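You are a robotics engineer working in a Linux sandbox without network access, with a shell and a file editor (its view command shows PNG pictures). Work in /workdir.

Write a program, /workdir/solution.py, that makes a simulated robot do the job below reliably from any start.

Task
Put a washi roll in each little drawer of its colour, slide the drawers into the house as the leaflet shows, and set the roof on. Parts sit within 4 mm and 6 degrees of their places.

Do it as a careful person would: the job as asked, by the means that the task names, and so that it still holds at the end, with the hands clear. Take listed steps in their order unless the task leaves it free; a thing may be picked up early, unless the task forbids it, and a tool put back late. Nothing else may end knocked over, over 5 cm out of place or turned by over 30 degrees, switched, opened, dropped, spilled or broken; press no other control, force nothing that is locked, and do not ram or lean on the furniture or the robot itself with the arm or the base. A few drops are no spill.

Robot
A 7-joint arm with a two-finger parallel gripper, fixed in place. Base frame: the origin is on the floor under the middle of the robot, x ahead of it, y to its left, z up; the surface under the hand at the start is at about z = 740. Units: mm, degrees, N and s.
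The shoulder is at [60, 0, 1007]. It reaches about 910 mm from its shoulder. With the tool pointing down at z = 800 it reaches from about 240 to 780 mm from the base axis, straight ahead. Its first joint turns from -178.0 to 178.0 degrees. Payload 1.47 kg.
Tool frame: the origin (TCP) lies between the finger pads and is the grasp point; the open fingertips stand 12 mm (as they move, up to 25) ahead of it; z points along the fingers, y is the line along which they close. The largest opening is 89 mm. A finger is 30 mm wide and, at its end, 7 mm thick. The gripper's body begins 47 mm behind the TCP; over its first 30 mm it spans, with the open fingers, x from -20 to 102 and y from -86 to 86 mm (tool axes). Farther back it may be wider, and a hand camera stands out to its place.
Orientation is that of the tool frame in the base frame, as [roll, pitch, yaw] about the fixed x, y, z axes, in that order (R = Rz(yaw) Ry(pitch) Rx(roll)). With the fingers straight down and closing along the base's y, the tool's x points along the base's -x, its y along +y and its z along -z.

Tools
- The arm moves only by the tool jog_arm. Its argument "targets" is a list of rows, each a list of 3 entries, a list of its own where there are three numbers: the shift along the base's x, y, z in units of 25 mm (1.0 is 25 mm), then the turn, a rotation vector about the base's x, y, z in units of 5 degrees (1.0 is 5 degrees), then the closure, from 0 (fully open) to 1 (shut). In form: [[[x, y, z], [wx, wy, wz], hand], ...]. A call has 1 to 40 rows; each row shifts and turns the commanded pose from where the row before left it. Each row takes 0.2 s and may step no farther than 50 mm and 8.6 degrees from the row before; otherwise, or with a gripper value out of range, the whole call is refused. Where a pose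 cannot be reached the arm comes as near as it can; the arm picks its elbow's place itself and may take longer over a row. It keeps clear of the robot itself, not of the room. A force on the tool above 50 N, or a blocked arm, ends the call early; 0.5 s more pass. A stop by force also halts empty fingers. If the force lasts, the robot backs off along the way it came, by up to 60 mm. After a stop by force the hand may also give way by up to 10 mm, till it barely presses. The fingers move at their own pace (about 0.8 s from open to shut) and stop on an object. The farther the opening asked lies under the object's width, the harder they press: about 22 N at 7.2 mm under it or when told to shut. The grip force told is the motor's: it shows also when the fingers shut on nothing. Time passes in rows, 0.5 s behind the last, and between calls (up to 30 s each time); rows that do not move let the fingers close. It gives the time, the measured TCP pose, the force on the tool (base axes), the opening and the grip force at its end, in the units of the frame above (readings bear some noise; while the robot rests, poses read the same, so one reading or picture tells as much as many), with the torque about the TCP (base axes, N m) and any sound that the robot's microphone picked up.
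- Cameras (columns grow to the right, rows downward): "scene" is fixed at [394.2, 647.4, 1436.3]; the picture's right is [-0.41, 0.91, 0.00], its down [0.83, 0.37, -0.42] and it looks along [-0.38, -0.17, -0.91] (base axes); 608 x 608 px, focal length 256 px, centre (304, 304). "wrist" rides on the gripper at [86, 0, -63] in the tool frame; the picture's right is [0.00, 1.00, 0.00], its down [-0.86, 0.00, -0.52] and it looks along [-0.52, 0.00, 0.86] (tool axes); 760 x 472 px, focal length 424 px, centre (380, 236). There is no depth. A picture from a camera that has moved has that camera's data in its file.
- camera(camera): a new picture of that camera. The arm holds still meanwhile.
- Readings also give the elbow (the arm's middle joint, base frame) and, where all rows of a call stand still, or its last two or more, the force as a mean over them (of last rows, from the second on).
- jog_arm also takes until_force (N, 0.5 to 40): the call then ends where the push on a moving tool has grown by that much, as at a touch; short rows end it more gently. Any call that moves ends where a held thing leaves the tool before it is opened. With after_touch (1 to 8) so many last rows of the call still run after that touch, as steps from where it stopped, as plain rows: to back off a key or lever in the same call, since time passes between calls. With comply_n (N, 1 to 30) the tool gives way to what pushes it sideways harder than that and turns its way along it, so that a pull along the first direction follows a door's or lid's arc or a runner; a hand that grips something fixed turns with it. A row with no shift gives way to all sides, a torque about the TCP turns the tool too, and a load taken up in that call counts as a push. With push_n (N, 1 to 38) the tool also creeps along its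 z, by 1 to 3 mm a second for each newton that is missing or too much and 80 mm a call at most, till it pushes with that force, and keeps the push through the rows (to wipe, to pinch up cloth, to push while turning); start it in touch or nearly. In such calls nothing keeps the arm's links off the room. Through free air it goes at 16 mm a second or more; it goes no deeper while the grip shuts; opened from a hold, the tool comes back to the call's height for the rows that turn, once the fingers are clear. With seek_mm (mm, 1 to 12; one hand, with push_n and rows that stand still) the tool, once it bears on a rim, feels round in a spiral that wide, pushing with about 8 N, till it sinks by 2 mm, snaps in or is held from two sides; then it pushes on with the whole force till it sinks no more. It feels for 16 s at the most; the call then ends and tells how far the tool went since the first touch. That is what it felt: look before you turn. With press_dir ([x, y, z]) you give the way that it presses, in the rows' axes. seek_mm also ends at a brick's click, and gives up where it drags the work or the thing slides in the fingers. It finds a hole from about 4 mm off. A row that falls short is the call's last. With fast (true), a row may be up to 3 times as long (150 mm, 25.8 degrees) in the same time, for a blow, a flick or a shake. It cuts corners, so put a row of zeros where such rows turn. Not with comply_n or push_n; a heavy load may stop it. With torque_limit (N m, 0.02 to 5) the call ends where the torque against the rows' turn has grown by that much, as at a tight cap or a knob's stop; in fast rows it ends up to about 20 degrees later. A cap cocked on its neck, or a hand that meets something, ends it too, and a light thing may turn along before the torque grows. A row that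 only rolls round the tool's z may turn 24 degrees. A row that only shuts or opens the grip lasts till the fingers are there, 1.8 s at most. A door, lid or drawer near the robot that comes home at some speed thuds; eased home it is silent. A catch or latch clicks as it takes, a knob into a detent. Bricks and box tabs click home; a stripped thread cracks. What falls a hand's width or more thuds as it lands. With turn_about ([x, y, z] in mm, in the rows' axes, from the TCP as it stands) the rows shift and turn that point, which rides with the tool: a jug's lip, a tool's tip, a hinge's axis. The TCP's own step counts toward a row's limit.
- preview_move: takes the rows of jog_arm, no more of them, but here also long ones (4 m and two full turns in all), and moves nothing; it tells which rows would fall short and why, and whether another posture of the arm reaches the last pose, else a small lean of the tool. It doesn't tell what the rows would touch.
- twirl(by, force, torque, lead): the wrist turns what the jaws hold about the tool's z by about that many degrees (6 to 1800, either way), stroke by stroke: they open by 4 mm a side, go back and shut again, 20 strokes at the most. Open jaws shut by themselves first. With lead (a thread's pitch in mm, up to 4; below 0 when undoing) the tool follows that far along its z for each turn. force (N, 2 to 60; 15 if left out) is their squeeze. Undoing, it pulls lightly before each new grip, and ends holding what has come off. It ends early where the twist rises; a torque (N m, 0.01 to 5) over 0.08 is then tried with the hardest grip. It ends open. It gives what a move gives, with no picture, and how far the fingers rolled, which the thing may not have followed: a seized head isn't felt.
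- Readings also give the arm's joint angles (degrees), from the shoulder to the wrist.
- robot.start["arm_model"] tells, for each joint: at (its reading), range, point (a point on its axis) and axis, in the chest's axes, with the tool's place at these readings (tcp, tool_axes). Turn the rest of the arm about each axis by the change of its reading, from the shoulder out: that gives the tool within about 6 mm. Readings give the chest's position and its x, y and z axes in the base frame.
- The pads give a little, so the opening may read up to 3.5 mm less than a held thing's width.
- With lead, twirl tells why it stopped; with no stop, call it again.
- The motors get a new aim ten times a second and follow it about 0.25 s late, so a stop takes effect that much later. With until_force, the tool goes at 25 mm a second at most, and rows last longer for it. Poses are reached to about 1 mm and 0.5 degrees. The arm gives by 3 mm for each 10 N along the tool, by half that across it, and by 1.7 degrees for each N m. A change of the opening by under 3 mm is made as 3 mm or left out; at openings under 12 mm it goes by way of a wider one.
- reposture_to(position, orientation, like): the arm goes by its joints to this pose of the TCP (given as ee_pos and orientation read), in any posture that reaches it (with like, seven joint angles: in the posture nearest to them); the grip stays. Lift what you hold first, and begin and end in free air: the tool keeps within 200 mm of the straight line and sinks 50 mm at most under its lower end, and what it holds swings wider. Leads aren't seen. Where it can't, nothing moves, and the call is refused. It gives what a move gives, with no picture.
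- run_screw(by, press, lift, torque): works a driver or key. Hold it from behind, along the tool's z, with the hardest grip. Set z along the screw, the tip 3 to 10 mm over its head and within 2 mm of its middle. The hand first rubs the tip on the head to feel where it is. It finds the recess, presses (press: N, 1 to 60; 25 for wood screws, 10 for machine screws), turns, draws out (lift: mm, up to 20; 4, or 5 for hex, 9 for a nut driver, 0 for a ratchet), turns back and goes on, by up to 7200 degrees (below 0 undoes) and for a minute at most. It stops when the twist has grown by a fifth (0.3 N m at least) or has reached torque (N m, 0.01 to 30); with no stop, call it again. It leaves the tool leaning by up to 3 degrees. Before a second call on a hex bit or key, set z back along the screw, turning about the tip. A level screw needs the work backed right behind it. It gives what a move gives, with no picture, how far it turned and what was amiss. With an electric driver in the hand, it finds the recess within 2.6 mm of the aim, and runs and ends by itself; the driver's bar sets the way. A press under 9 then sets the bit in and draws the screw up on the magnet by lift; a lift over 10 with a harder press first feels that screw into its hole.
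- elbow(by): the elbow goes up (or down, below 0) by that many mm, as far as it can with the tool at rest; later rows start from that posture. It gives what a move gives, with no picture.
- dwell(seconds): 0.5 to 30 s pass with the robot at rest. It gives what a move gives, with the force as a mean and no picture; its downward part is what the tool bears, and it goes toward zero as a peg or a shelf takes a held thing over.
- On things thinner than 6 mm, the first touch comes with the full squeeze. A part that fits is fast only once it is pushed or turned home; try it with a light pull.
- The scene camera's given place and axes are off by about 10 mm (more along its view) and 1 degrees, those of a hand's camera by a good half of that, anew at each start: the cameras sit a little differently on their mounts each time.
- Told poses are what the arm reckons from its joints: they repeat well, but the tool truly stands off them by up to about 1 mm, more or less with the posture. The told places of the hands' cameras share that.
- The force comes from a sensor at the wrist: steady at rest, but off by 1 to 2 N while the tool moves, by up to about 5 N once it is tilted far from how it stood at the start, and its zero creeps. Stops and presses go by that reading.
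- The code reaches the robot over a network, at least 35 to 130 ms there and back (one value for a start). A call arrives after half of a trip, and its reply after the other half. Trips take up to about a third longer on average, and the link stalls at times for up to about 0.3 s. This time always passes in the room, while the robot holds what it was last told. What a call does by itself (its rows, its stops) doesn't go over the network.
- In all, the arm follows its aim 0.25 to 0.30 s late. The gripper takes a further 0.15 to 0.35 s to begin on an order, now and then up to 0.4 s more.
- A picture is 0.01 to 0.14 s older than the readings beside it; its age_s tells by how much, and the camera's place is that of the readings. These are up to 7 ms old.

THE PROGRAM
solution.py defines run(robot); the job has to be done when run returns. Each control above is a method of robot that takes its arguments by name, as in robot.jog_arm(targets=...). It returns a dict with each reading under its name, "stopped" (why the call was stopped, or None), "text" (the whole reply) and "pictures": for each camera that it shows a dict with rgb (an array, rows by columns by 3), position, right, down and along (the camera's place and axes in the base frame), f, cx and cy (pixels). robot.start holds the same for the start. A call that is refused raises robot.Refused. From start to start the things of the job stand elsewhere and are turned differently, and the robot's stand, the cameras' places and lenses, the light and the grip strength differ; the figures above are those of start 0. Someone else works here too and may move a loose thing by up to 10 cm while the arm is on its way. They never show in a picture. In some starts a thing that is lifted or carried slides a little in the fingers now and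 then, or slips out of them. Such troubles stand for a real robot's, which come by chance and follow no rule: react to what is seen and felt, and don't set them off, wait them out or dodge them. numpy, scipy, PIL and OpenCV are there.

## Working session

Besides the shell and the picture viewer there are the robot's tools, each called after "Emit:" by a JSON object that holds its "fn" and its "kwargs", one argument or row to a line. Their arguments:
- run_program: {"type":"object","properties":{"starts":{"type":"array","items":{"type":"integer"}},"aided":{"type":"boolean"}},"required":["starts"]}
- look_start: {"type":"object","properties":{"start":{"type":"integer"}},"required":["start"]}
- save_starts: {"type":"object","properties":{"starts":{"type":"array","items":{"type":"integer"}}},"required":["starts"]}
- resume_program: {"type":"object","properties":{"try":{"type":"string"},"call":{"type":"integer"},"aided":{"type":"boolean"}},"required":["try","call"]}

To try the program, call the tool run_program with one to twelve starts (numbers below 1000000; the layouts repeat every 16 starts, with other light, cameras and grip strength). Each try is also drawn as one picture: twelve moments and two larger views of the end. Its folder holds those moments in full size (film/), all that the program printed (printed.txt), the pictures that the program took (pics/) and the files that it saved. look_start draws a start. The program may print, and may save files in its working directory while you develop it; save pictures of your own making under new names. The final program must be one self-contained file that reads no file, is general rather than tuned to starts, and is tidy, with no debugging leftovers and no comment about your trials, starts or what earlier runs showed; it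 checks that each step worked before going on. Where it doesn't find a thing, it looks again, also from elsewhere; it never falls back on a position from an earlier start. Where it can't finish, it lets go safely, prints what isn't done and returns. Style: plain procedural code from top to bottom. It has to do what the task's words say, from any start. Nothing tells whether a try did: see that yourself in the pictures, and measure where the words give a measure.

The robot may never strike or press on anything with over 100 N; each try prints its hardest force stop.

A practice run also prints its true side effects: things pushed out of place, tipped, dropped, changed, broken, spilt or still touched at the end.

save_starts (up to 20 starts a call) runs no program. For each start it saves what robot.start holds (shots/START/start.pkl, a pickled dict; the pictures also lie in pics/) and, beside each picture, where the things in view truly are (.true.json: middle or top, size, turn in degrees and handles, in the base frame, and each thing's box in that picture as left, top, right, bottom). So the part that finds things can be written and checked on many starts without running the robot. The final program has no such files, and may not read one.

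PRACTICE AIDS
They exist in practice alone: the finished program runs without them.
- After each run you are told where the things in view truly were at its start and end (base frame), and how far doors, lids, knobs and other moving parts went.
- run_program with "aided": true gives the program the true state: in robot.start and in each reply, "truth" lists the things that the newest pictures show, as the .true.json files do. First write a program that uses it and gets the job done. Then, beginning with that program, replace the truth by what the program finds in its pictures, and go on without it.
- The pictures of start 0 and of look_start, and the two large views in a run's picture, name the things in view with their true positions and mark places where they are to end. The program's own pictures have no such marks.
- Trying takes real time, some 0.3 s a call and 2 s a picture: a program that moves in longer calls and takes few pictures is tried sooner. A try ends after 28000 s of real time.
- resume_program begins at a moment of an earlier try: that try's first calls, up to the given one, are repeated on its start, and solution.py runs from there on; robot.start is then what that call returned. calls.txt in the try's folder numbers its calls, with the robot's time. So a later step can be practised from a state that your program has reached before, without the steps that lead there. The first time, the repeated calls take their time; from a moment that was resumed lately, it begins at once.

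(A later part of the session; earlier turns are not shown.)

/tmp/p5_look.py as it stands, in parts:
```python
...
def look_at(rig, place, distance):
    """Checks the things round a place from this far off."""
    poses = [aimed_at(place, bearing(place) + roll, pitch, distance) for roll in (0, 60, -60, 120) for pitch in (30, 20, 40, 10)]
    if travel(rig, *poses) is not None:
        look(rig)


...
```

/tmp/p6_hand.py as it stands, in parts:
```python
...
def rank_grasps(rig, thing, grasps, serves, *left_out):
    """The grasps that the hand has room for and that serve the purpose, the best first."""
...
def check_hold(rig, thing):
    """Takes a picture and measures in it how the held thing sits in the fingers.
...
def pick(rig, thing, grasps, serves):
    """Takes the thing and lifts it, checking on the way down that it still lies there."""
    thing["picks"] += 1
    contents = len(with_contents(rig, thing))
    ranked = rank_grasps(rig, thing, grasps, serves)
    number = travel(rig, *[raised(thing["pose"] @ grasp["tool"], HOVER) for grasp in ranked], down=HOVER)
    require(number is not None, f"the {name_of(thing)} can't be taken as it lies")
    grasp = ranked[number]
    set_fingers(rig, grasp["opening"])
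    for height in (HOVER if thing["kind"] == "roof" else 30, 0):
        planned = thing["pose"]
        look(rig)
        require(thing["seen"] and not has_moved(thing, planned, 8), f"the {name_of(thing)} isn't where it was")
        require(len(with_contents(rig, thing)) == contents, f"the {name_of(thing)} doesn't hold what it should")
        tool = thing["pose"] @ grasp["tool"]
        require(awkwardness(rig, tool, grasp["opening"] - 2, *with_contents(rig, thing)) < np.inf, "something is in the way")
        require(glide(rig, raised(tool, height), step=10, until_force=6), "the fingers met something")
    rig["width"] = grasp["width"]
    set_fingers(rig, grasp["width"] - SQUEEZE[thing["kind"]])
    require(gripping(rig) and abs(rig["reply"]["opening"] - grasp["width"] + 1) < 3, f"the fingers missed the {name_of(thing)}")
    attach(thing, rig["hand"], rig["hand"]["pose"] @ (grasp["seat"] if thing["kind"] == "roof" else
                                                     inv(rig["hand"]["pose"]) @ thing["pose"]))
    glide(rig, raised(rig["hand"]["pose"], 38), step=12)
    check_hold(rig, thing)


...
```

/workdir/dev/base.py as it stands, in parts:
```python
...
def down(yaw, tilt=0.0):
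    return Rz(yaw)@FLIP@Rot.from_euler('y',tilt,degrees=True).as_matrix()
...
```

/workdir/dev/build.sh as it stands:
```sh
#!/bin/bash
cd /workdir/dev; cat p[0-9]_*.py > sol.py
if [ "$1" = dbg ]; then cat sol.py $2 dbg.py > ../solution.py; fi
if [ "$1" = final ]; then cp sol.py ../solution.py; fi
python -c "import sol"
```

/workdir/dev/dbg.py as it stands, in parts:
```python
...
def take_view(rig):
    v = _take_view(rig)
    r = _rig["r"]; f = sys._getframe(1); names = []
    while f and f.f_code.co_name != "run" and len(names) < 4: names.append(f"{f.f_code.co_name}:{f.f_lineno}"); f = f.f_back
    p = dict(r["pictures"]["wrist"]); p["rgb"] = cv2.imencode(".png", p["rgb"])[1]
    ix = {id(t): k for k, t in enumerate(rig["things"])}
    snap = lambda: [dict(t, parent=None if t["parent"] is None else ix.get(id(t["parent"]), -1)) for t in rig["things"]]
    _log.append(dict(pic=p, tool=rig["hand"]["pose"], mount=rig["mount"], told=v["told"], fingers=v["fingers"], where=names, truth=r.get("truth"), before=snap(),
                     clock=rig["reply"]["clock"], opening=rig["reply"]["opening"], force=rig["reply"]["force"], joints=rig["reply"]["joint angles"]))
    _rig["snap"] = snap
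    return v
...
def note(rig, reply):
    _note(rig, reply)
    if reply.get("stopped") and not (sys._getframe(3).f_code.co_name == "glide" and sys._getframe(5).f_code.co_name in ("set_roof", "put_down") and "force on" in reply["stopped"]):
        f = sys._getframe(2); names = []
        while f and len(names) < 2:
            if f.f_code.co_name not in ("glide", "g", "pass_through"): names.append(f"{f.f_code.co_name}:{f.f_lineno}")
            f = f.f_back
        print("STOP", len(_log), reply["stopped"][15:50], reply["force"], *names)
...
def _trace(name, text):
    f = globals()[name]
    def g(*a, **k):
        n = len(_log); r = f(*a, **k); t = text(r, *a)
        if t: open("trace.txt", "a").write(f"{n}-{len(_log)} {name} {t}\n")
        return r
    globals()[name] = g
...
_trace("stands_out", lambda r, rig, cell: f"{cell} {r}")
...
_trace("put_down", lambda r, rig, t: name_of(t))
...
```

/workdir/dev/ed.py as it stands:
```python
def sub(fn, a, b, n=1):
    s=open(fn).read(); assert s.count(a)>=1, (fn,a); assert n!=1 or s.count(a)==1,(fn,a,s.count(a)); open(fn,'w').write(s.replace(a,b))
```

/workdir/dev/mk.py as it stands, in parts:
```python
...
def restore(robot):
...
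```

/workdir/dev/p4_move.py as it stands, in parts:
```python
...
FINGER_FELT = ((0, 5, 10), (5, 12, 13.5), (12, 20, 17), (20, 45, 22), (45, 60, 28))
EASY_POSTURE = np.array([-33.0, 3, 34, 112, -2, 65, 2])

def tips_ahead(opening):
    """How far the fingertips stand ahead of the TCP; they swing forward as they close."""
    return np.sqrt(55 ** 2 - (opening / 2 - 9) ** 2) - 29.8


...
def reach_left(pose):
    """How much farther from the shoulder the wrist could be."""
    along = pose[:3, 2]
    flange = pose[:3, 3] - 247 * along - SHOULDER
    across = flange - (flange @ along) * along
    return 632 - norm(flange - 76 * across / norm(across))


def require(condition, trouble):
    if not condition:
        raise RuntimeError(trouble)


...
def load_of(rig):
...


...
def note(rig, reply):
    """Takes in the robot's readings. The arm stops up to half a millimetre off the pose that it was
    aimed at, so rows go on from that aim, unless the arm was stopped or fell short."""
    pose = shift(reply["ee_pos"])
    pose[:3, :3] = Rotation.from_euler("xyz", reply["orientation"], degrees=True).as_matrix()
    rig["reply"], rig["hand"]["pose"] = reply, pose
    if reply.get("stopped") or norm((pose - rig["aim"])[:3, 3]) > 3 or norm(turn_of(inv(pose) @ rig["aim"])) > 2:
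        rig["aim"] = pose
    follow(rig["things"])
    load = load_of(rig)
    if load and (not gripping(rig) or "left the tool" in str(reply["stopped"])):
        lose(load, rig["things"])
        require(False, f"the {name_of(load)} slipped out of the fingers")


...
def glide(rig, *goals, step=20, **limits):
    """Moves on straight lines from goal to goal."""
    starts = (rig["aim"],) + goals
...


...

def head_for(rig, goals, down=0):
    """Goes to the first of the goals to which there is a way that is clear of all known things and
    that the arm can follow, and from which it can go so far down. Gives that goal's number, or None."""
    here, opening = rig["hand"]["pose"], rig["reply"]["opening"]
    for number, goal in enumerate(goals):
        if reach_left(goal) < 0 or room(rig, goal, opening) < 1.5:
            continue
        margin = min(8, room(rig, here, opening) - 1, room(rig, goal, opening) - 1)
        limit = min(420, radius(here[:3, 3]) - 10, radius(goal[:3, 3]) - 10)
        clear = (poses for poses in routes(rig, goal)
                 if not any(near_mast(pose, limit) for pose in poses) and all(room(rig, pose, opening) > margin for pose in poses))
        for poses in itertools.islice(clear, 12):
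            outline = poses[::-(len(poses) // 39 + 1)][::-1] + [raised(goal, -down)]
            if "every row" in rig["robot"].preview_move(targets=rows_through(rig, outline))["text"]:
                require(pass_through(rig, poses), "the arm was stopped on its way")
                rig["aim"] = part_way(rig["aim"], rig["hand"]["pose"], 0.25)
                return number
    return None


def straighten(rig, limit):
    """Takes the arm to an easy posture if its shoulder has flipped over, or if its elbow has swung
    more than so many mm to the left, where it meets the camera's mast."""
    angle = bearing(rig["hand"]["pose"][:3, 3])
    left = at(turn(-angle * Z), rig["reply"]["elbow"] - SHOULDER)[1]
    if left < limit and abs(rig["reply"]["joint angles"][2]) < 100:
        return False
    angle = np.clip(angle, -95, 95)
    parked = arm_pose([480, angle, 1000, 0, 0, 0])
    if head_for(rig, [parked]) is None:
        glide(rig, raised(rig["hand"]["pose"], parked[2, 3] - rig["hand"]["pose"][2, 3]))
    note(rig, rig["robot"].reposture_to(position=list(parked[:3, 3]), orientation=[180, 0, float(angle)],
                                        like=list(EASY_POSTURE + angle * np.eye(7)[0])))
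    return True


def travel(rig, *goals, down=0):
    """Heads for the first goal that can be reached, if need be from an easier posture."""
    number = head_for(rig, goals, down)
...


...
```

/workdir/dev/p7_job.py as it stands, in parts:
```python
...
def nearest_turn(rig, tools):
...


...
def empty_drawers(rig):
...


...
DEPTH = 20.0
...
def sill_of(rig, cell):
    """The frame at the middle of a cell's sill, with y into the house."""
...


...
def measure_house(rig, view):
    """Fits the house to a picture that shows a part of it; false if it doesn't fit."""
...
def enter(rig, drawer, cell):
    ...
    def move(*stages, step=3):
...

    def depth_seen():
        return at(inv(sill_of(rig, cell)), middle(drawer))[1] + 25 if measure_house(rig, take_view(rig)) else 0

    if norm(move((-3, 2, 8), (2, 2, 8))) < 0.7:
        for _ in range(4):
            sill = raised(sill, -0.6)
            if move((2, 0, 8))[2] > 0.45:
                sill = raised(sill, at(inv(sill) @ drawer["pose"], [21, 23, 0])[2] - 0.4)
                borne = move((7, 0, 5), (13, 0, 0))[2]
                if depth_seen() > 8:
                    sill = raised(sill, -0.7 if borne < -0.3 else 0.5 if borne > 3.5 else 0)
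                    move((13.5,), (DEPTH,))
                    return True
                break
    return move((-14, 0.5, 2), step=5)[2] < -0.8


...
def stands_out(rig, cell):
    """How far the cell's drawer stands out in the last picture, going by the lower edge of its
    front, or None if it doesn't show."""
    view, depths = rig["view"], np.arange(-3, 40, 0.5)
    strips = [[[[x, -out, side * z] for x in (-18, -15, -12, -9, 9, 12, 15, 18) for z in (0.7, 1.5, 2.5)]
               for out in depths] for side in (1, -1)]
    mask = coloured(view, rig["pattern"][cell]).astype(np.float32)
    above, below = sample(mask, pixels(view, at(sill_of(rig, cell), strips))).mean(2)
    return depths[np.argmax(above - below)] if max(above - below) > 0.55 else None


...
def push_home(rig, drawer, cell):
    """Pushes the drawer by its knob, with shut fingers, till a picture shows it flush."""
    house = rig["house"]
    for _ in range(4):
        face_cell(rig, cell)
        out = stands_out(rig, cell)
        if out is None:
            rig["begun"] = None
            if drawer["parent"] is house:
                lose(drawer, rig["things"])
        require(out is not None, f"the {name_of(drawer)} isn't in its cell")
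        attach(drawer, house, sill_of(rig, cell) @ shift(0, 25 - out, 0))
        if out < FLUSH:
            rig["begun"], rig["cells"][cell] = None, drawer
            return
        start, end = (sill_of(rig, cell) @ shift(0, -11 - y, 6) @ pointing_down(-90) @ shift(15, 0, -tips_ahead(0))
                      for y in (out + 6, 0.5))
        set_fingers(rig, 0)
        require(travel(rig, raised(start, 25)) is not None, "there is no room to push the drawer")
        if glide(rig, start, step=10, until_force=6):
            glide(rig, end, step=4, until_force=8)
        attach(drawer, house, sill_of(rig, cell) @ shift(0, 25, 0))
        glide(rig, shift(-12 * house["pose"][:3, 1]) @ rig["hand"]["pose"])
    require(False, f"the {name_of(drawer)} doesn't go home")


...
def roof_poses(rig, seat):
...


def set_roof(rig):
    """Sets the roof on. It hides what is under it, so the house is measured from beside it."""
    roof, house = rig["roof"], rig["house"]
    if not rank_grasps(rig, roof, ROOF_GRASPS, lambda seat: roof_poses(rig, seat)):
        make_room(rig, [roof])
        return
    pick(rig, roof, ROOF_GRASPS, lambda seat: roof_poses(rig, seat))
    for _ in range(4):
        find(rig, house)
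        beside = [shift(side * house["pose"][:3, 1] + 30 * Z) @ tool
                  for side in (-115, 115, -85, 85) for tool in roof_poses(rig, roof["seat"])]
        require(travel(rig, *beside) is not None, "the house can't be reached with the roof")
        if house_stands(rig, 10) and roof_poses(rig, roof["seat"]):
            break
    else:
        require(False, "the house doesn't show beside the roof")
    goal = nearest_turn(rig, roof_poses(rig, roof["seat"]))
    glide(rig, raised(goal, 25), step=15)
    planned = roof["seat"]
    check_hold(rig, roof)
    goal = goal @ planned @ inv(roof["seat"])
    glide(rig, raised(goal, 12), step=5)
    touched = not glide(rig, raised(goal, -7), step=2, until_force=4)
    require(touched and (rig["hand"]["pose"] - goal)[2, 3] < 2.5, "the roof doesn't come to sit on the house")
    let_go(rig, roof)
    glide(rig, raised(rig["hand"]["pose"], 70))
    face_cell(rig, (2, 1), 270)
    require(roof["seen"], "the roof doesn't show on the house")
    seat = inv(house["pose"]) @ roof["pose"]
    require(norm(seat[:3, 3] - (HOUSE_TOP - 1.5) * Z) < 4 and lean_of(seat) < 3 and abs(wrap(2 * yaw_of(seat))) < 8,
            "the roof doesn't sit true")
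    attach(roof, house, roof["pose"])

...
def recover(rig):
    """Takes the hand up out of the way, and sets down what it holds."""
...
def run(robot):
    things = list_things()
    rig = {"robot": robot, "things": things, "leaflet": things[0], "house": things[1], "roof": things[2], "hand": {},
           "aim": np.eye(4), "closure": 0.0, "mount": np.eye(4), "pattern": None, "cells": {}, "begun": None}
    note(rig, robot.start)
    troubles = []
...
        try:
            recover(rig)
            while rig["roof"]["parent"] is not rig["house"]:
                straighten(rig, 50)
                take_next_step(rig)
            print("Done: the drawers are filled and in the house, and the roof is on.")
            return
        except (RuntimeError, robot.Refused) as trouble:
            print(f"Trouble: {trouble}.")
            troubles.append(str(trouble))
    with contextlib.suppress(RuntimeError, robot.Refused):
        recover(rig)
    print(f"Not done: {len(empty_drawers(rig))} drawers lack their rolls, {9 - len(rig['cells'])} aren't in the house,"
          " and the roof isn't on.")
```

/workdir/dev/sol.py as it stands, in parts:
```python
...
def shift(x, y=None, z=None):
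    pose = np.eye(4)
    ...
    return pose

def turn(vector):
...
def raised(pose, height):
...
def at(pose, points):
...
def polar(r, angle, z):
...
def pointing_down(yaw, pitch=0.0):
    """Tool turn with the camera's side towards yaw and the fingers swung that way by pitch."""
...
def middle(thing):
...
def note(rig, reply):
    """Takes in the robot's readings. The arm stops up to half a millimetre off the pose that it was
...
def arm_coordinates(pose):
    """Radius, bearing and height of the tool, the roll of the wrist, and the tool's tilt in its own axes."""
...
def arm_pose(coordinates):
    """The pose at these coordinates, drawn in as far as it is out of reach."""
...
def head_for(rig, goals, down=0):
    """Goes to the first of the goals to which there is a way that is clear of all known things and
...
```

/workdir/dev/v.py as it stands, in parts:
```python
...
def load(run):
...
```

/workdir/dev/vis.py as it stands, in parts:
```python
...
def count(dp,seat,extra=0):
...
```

```bash
cd /workdir/dev; cat > b_rep.py <<'EOF'
def run(robot):
    rig = restore(robot)
    def show(tag): print(tag, rig["reply"]["clock"], arm_coordinates(rig["hand"]["pose"]).round(), rig["reply"]["joint angles"], rig["reply"]["elbow"])
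    def rep(r, angle, z, like):
        try:
            note(rig, robot.reposture_to(position=list(polar(r, angle, z)), orientation=[180, 0, float(angle)], like=[float(x) for x in like])); show(f"rep {r} {like}"); print(rig["reply"]["text"][:150].replace("\n", " "))
        except robot.Refused as e: print("refused", r, like, e)
    show("start")
    head_for(rig, [arm_pose([480, 85, 1000, 0, 0, 0])]); show("parked")
    rep(480, 85, 1000, [85, 1, 0, 111, 0, 68, 0])
    rep(500, 85, 1000, [85, 4, 0, 107, 0, 68, 0])
    rep(560, 85, 1000, [85, 15, 0, 95, 0, 70, 0])
    rep(480, 85, 1000, [52, 3, 34, 112, -2, 65, 2])
    rep(560, 85, 1000, [55, 17, 34, 95, -10, 70, 5])
    rep(480, 85, 1000, [-90, -1, 175, 111, 0, 68, 0])
EOF
python mk.py 024_start67 39 b_rep.py; ./build.sh dbg x_res.py; python v.py 024_start67 list 0-15 | cut -c1-90; python - <<'EOF'
from v import *
for l in load('024_start67')[:16]: print(np.round(l['joints'][:3]),end=' ')
EOF
```

```text
024_start67 call 557
0 5.4 find_house:905<learn_the_table:965<take_next_step:1449 [ 474   40 1070    0    0   2
1 7.7 find_house:905<learn_the_table:965<take_next_step:1449 [ 514   40 1054    0    0   4
2 11.7 find_house:905<learn_the_table:965<take_next_step:1449 [ 514   75 1055    0    0   
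3 14.7 read_leaflet:887<learn_the_table:966<take_next_step:1449 [ 560   95 1058    0    0 
4 17.2 read_leaflet:893<learn_the_table:966<take_next_step:1449 [ 571   83 1061    0    0 
5 25.1 calibrate:920<learn_the_table:968<take_next_step:1449 [518  81 918 146   0 -15] o 8
6 29.0 calibrate:920<learn_the_table:968<take_next_step:1449 [581  87 937  91   0  20] o 8
7 32.8 calibrate:920<learn_the_table:968<take_next_step:1449 [624  83 929  28   0  -5] o 8
8 36.8 calibrate:920<learn_the_table:968<take_next_step:1449 [547  83 933 -32   0  30] o 8
9 41.0 calibrate:920<learn_the_table:968<take_next_step:1449 [585  93 918 -83   0 -15] o 8
10 44.8 calibrate:920<learn_the_table:968<take_next_step:1449 [ 569   86  936 -149    0   
11 53.2 look:870<survey:939<learn_the_table:969<take_next_step:1449 [ 513   47 1053    0  
12 56.5 look:870<survey:939<learn_the_table:969<take_next_step:1449 [ 463   47 1077    0  
13 60.6 look:870<survey:939<learn_the_table:969<take_next_step:1449 [ 462   85 1076    0  
14 63.9 look:870<survey:939<learn_the_table:969<take_next_step:1449 [ 513   85 1055    0  
15 72.2 look:870<look_at:949<take_next_step:1455 [ 539   85 1024    0    0   30] o 88.8 f 
[ 31. -18.   8.] [ 34. -18.   7.] [ 60. -19.  17.] [125.  -3. -28.] [115.   4. -33.] [50.  5. 29.] [71. 28. 29.] [57. 43. 40.] [-1. 26. 82.] [57. 40. 57.] [39. 51. 72.] [-87.  26. 133.] [-74.  25. 131.] [-54.  19. 145.] [-63.  21. 146.] [-75.   8. 161.] 
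```

Emit:
{"fn": "resume_program", "kwargs": {
  "try": "024_start67",
  "call": 557
}}

```text
start 67: the program crashed; ended at 336 s after 9 calls; force stops 0; side effects: none; picture: runs/026_start67/film.png
truly, at the start (base frame, mm): drawer house middle [110.0, 574.0, 789.0], turned -78.0 degrees; teal matchbox tray middle [-247.0, 415.0, 757.0], turned -45.0 degrees; teal washi roll middle [319.0, 417.0, 753.0], turned 90.0 degrees; yellow matchbox tray middle [-27.0, 602.0, 757.0], turned 72.0 degrees; yellow washi roll middle [311.0, 549.0, 751.0], turned -143.0 degrees; pink matchbox tray middle [-126.0, 636.0, 757.0], turned -94.0 degrees; pink washi roll middle [587.0, 615.0, 753.0], turned 117.0 degrees; yellow matchbox tray middle [-156.0, 452.0, 757.0], turned 164.0 degrees; yellow washi roll middle [377.0, 410.0, 753.0], turned -124.0 degrees; pink matchbox tray middle [-225.0, 639.0, 757.0], turned -35.0 degrees; pink washi roll middle [568.0, 485.0, 753.0], turned 9.0 degrees; teal matchbox tray middle [6.0, 699.0, 756.0], turned 134.0 degrees; teal washi roll middle [337.0, 614.0, 753.0], turned 93.0 degrees; pink matchbox tray middle [-116.0, 564.0, 757.0], turned 1.0 degrees; pink washi roll middle [587.0, 424.0, 753.0], turned -77.0 degrees; teal matchbox tray middle [-35.0, 415.0, 757.0], turned 75.0 degrees
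truly, at the end (base frame, mm): drawer house middle [110.0, 574.0, 789.0], turned -78.0 degrees; teal matchbox tray middle [-247.0, 415.0, 757.0], turned -45.0 degrees; teal washi roll middle [-40.0, 417.0, 755.0], turned 165.0 degrees; yellow matchbox tray middle [-27.0, 602.0, 757.0], turned 72.0 degrees; yellow washi roll middle [-32.0, 604.0, 755.0], turned -111.0 degrees; pink matchbox tray middle [-126.0, 636.0, 757.0], turned -94.0 degrees; pink washi roll middle [587.0, 615.0, 753.0], turned 117.0 degrees; yellow matchbox tray middle [-156.0, 452.0, 757.0], turned 164.0 degrees; yellow washi roll middle [386.0, 461.0, 753.0], turned -69.0 degrees; pink matchbox tray middle [-225.0, 639.0, 757.0], turned -35.0 degrees; pink washi roll middle [568.0, 485.0, 753.0], turned 9.0 degrees; teal matchbox tray middle [6.0, 699.0, 756.0], turned 134.0 degrees; teal washi roll middle [2.0, 695.0, 755.0], turned 128.0 degrees; pink matchbox tray middle [-116.0, 564.0, 757.0], turned 1.0 degrees; pink washi roll middle [587.0, 424.0, 753.0], turned -77.0 degrees; teal matchbox tray middle [-35.0, 415.0, 757.0], turned 75.0 degrees
68.1, 8.0, 153.8, 127.4, -6.9, 29.9, 4.8] [79.0, 13.9, 1303.9]
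parked 321.4 [480.  85. 999.  -0.  -0.  -0.] [-65.2, -1.0, 150.0, 110.6, 0.6, 68.5, -0.6] [62.9, 57.0, 1299.1]
rep 480 [85, 1, 0, 111, 0, 68, 0] 325.1 [ 480.   85. 1000.   -0.   -0.   -0.] [-64.6, -0.9, 149.4, 110.6, 0.5, 68.6, -0.6] [62.9, 57.0, 1299.1]
clock: 325.1 ee_pos: [102.1, 477.9, 999.8] orientation: [180.0, 0.0, 85.2] force: [0.1, 0.3, -0.2] moment: [-0.05, 0.0, 0.01] opening: 38.5 grasp_forc
rep 500 [85, 4, 0, 107, 0, 68, 0] 328.8 [ 500.   85. 1000.   -0.   -0.   -0.] [81.8, 4.7, 3.3, 105.8, -0.3, 69.6, 0.2] [68.1, 76.0, 1295.1]
clock: 328.8 ee_pos: [103.7, 498.4, 1000.1] orientation: [180.0, 0.1, 85.0] force: [0.1, 0.0, -0.5] moment: [-0.01, 0.0, 0.0] opening: 38.5 grasp_forc
rep 560 [85, 15, 0, 95, 0, 70, 0] 329.9 [ 560.   85. 1000.   -0.   -0.   -0.] [81.5, 16.8, 4.1, 90.1, -1.3, 73.4, 0.8] [75.9, 134.1, 1272.0]
clock: 329.9 ee_pos: [109.2, 558.0, 999.9] orientation: [180.0, 0.2, 85.0] force: [0.2, 0.0, -0.2] moment: [-0.01, 0.01, 0.0] opening: 38.5 grasp_forc
rep 480 [52, 3, 34, 112, -2, 65, 2] 331.4 [ 480.   85. 1000.    0.    0.   -0.] [58.6, 0.9, 26.5, 110.5, -0.2, 68.7, 0.2] [67.1, 56.1, 1298.8]
clock: 331.4 ee_pos: [102.0, 478.1, 1000.0] orientation: [-179.8, 0.0, 84.9] force: [-0.1, 0.0, -0.4] moment: [-0.02, -0.02, 0.0] opening: 38.5 grasp_
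rep 560 [55, 17, 34, 95, -10, 70, 5] 332.6 [ 561.   85. 1000.    0.    0.    0.] [58.8, 18.8, 31.3, 90.4, -10.0, 73.4, 6.6] [108.0, 131.0, 1269.8]
clock: 332.6 ee_pos: [108.7, 558.4, 999.9] orientation: [-179.9, -0.2, 84.9] force: [0.0, -0.2, -0.6] moment: [0.04, -0.01, 0.0] opening: 38.5 grasp_f
rep 480 [-90, -1, 175, 111, 0, 68, 0] 336.2 [ 480.   85. 1000.   -0.    0.    0.] [-62.5, -0.9, 147.3, 110.5, 0.6, 68.7, -0.5] [63.0, 56.2, 1299.0]
clock: 336.2 ee_pos: [102.0, 477.8, 1000.0] orientation: [-179.9, 0.0, 85.0] force: [-0.1, 0.1, -0.2] moment: [-0.02, -0.02, 0.01] opening: 38.5 grasp
Traceback (most recent call last):
  File "solution.py", line 1600, in run
    pickle.dump(_log, open("log.pkl", "wb")); print("pictures", len(_log), "clock", _log[-1]["clock"], "real", round(time.time() - t0))
                                                                                    ~~~~^^^^
IndexError: list index out of range
```

```bash
cd /workdir/dev; python - <<'EOF'
from ed import sub
# posture
sub('p4_move.py','EASY_POSTURE = np.array([-33.0, 3, 34, 112, -2, 65, 2])','EASY_POSTURE = np.array([-26.0, 18, 31, 90, -10, 73, 6])')
sub('p4_move.py','parked = arm_pose([480, angle, 1000, 0, 0, 0])\n    if head_for(rig, [parked]) is None:','parked = arm_pose([560, angle, 1000, 0, 0, 0])\n    if head_for(rig, [parked], 0, 20) is None:')
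sub('p4_move.py','''def head_for(rig, goals, down=0):
    """Goes to the first of the goals to which there is a way that is clear of all known things and
    that the arm can follow, and from which it can go so far down. Gives that goal's number, or None."""''','''def head_for(rig, goals, down, patience):
    """Goes to the first of the goals to which there is a way that is clear of all known things and
    that the arm can follow, and from which it can go so far down. Gives that goal's number, or None
    once the arm has turned down more ways than there is patience for."""''')
sub('p4_move.py','for poses in itertools.islice(clear, 12):','for poses in itertools.islice(clear, 10):')
sub('p4_move.py','''                return number
    return None
''','''                return number
            patience -= 1
            if patience < 0:
                return None
    return None
''')
sub('p4_move.py','''    if left < limit and abs(rig["reply"]["joint angles"][2]) < 100:
        return False
''','''    if left < limit and abs(rig["reply"]["joint angles"][2]) < 100:
        return
''')
sub('p4_move.py','''                                        like=list(EASY_POSTURE + angle * np.eye(7)[0])))
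    return True
''','''                                        like=list(EASY_POSTURE + angle * np.eye(7)[0])))
''')
sub('p4_move.py','''    number = head_for(rig, goals, down)
    return head_for(rig, goals, down) if number is None and goals and straighten(rig, -30) else number
''','''    number = head_for(rig, goals, down, 25)
    if number is None and any(reach_left(goal) > 0 for goal in goals):
        straighten(rig, 0)
        number = head_for(rig, goals, down, 150)
    return number
''')
sub('p4_move.py','''        rig["aim"] = pose
    follow''','''        rig["aim"] = pose
    off = (rig["aim"] - pose)[:3, 3]
    rig["aim"] = shift(off.clip(-0.7, 0.7) - off) @ rig["aim"]
    follow''')
sub('p5_look.py','''for roll in (0, 60, -60, 120) for pitch in (30, 20, 40, 10)]
''','''for roll in (0, 60, -60, 120) for pitch in (15, 25, 5, 35)]
''')
sub('p6_hand.py','''    ranked = rank_grasps(rig, thing, grasps, serves)
    number =''','''    ranked = rank_grasps(rig, thing, grasps, serves)
    straighten(rig, 50)
    number =''')
# entry
sub('p7_job.py','''    def depth_seen():
        return at(inv(sill_of(rig, cell)), middle(drawer))[1] + 25 if measure_house(rig, take_view(rig)) else 0

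    if norm(move((-3, 2, 8), (2, 2, 8))) < 0.7:
        for _ in range(4):
            sill = raised(sill, -0.6)
            if move((2, 0, 8))[2] > 0.45:
                sill = raised(sill, at(inv(sill) @ drawer["pose"], [21, 23, 0])[2] - 0.4)
                borne = move((7, 0, 5), (13, 0, 0))[2]
                if depth_seen() > 8:
                    sill = raised(sill, -0.7 if borne < -0.3 else 0.5 if borne > 3.5 else 0)
                    move((13.5,), (DEPTH,))
                    return True
                break
    return move((-14, 0.5, 2), step=5)[2] < -0.8
''','''    def depth_past(frame):
        return at(inv(frame), middle(drawer))[1] + 25

    depth, touched = 0, False
    if norm(move((-3, 2, 8), (2, 2, 8))) < 0.7:
        for _ in range(4):
            sill = raised(sill, -0.6)
            if touched := move((2, 0, 8))[2] > 0.45:
                break
    if touched:
        sill = raised(sill, at(inv(sill) @ drawer["pose"], [21, 23, 0])[2] - 0.4)
        borne = move((7, 0, 5), (13, 0, 0))[2]
        for goes_left in (2, 1, 0):
            depth = depth_past(sill_of(rig, cell)) if measure_house(rig, take_view(rig)) else depth
            if depth < 8 or depth > DEPTH - 2.5 or not goes_left:
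                break
            sill = sill @ shift(0, depth_past(sill) - depth, -0.7 if borne < -0.3 else 0.5 if borne > 2 else 0)
            borne = move((depth + 0.5,), (DEPTH,))[2]
    return depth > 11 or move((-14, 0.5, 2), step=5)[2] < -0.8
''')
sub('p7_job.py','np.arange(-3, 40, 0.5)','np.arange(-3, 45, 0.5)')
sub('p7_job.py','''    """Pushes the drawer by its knob, with shut fingers, till a picture shows it flush."""''','''    """Pushes the drawer by its knob, with shut fingers, till a picture shows it flush. It droops
    while it stands out, so the fingers rise as they push, or it would jam."""''')
sub('p7_job.py','''        start, end = (sill_of(rig, cell) @ shift(0, -11 - y, 6) @ pointing_down(-90) @ shift(15, 0, -tips_ahead(0))
                      for y in (out + 6, 0.5))
''','''        droop = min(1.3 * (out + 11) / (50 - out) - 0.3, 5.5)
        start, *push = (sill_of(rig, cell) @ shift(0, -11 - y, 6 - z) @ pointing_down(-90) @ shift(15, 0, -tips_ahead(0))
                        for y, z in ((out + 6, droop), (out + 1, droop), (0.8 * out, 0), (0.2, 0)))
''')
sub('p7_job.py','glide(rig, end, step=4, until_force=8)','glide(rig, *push, step=4, until_force=8)')
# roof
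sub('p7_job.py','''    goal = nearest_turn(rig, roof_poses(rig, roof["seat"]))
    glide(rig, raised(goal, 25), step=15)
    planned = roof["seat"]
    check_hold(rig, roof)
    goal = goal @ planned @ inv(roof["seat"])
    glide(rig, raised(goal, 12), step=5)
    touched = not glide(rig, raised(goal, -7), step=2, until_force=4)
    require(touched and (rig["hand"]["pose"] - goal)[2, 3] < 2.5, "the roof doesn't come to sit on the house")
    let_go''','''    require(lower_roof(rig, nearest_turn(rig, roof_poses(rig, roof["seat"])) @ roof["seat"]),
            "the roof doesn't come to sit on the house")
    let_go''')
sub('p7_job.py','''def set_roof(rig):''','''def lower_roof(rig, place):
    """Lowers the held roof on to its place. Where it lands on the block that its socket should
    take, it is lifted and tried a little to the side; false if it never drops."""
    roof = rig["roof"]
    glide(rig, raised(place, 25) @ inv(roof["seat"]), step=15)
    for r, angle in [(0, 0)] + [(r, angle + 15 * r) for r in (2, 4) for angle in range(0, 360, 120 // r)]:
        check_hold(rig, roof)
        goal = shift(at(turn(angle * Z), r * X)) @ place @ inv(roof["seat"])
        glide(rig, raised(goal, 14), step=5)
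        require(not glide(rig, raised(goal, -7), step=2, until_force=3), "there is no house under the roof")
        if (rig["hand"]["pose"] - goal)[2, 3] < 3.5:
            return True
        glide(rig, raised(rig["hand"]["pose"], 7), step=4)
    return False


def set_roof(rig):''')
sub('p7_job.py','''    troubles = []
    while len(troubles) < 30 and all(troubles.count(trouble) < 4 for trouble in troubles):
        try:
            recover(rig)
            while rig["roof"]["parent"] is not rig["house"]:
                straighten(rig, 12)
'''.replace('12)','50)'),'''    work(rig)


def work(rig):
    troubles = []
    while not troubles or troubles.count(max(troubles)) < 8 and len(troubles) < 40:
        try:
            recover(rig)
            while rig["roof"]["parent"] is not rig["house"]:
''')
sub('p7_job.py','troubles.append(str(trouble))','troubles.append(len(rig["cells"]) - len(empty_drawers(rig)))')
sub('dbg.py','''_trace("straighten", lambda r, rig, s: r and str(np.round(rig['reply']['joint angles'])))''','''_straighten = straighten
def straighten(rig, limit):
    j = rig['reply']['joint angles']; t = rig['reply']['clock']; _straighten(rig, limit)
    if t != rig['reply']['clock']: open("trace.txt", "a").write(f"{len(_log)} straighten {limit} {load_of(rig) is not None} {np.round(j[:3])} {np.round(rig['reply']['joint angles'][:3])}\\n")
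_trace("lower_roof", lambda r, rig, p: f"{r}")''')
sub('dbg.py','in ("set_roof", "put_down")','in ("lower_roof", "put_down")')
sub('dbg.py','"clock", _log[-1]["clock"], ','')
sub('dbg.py','before=snap(),','before=snap(), rig={k: rig[k] for k in ("closure", "width") if k in rig},')
EOF
sed -n '/^def run/,$p' p7_job.py; ./build.sh dbg
```

```text
def run(robot):
    things = list_things()
    rig = {"robot": robot, "things": things, "leaflet": things[0], "house": things[1], "roof": things[2], "hand": {},
           "aim": np.eye(4), "closure": 0.0, "mount": np.eye(4), "pattern": None, "cells": {}, "begun": None}
    note(rig, robot.start)
    work(rig)


def work(rig):
    troubles = []
    while not troubles or troubles.count(max(troubles)) < 8 and len(troubles) < 40:
        try:
            recover(rig)
            while rig["roof"]["parent"] is not rig["house"]:
                take_next_step(rig)
            print("Done: the drawers are filled and in the house, and the roof is on.")
            return
        except (RuntimeError, robot.Refused) as trouble:
            print(f"Trouble: {trouble}.")
            troubles.append(len(rig["cells"]) - len(empty_drawers(rig)))
    with contextlib.suppress(RuntimeError, robot.Refused):
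        recover(rig)
    print(f"Not done: {len(empty_drawers(rig))} drawers lack their rolls, {9 - len(rig['cells'])} aren't in the house,"
          " and the roof isn't on.")
```

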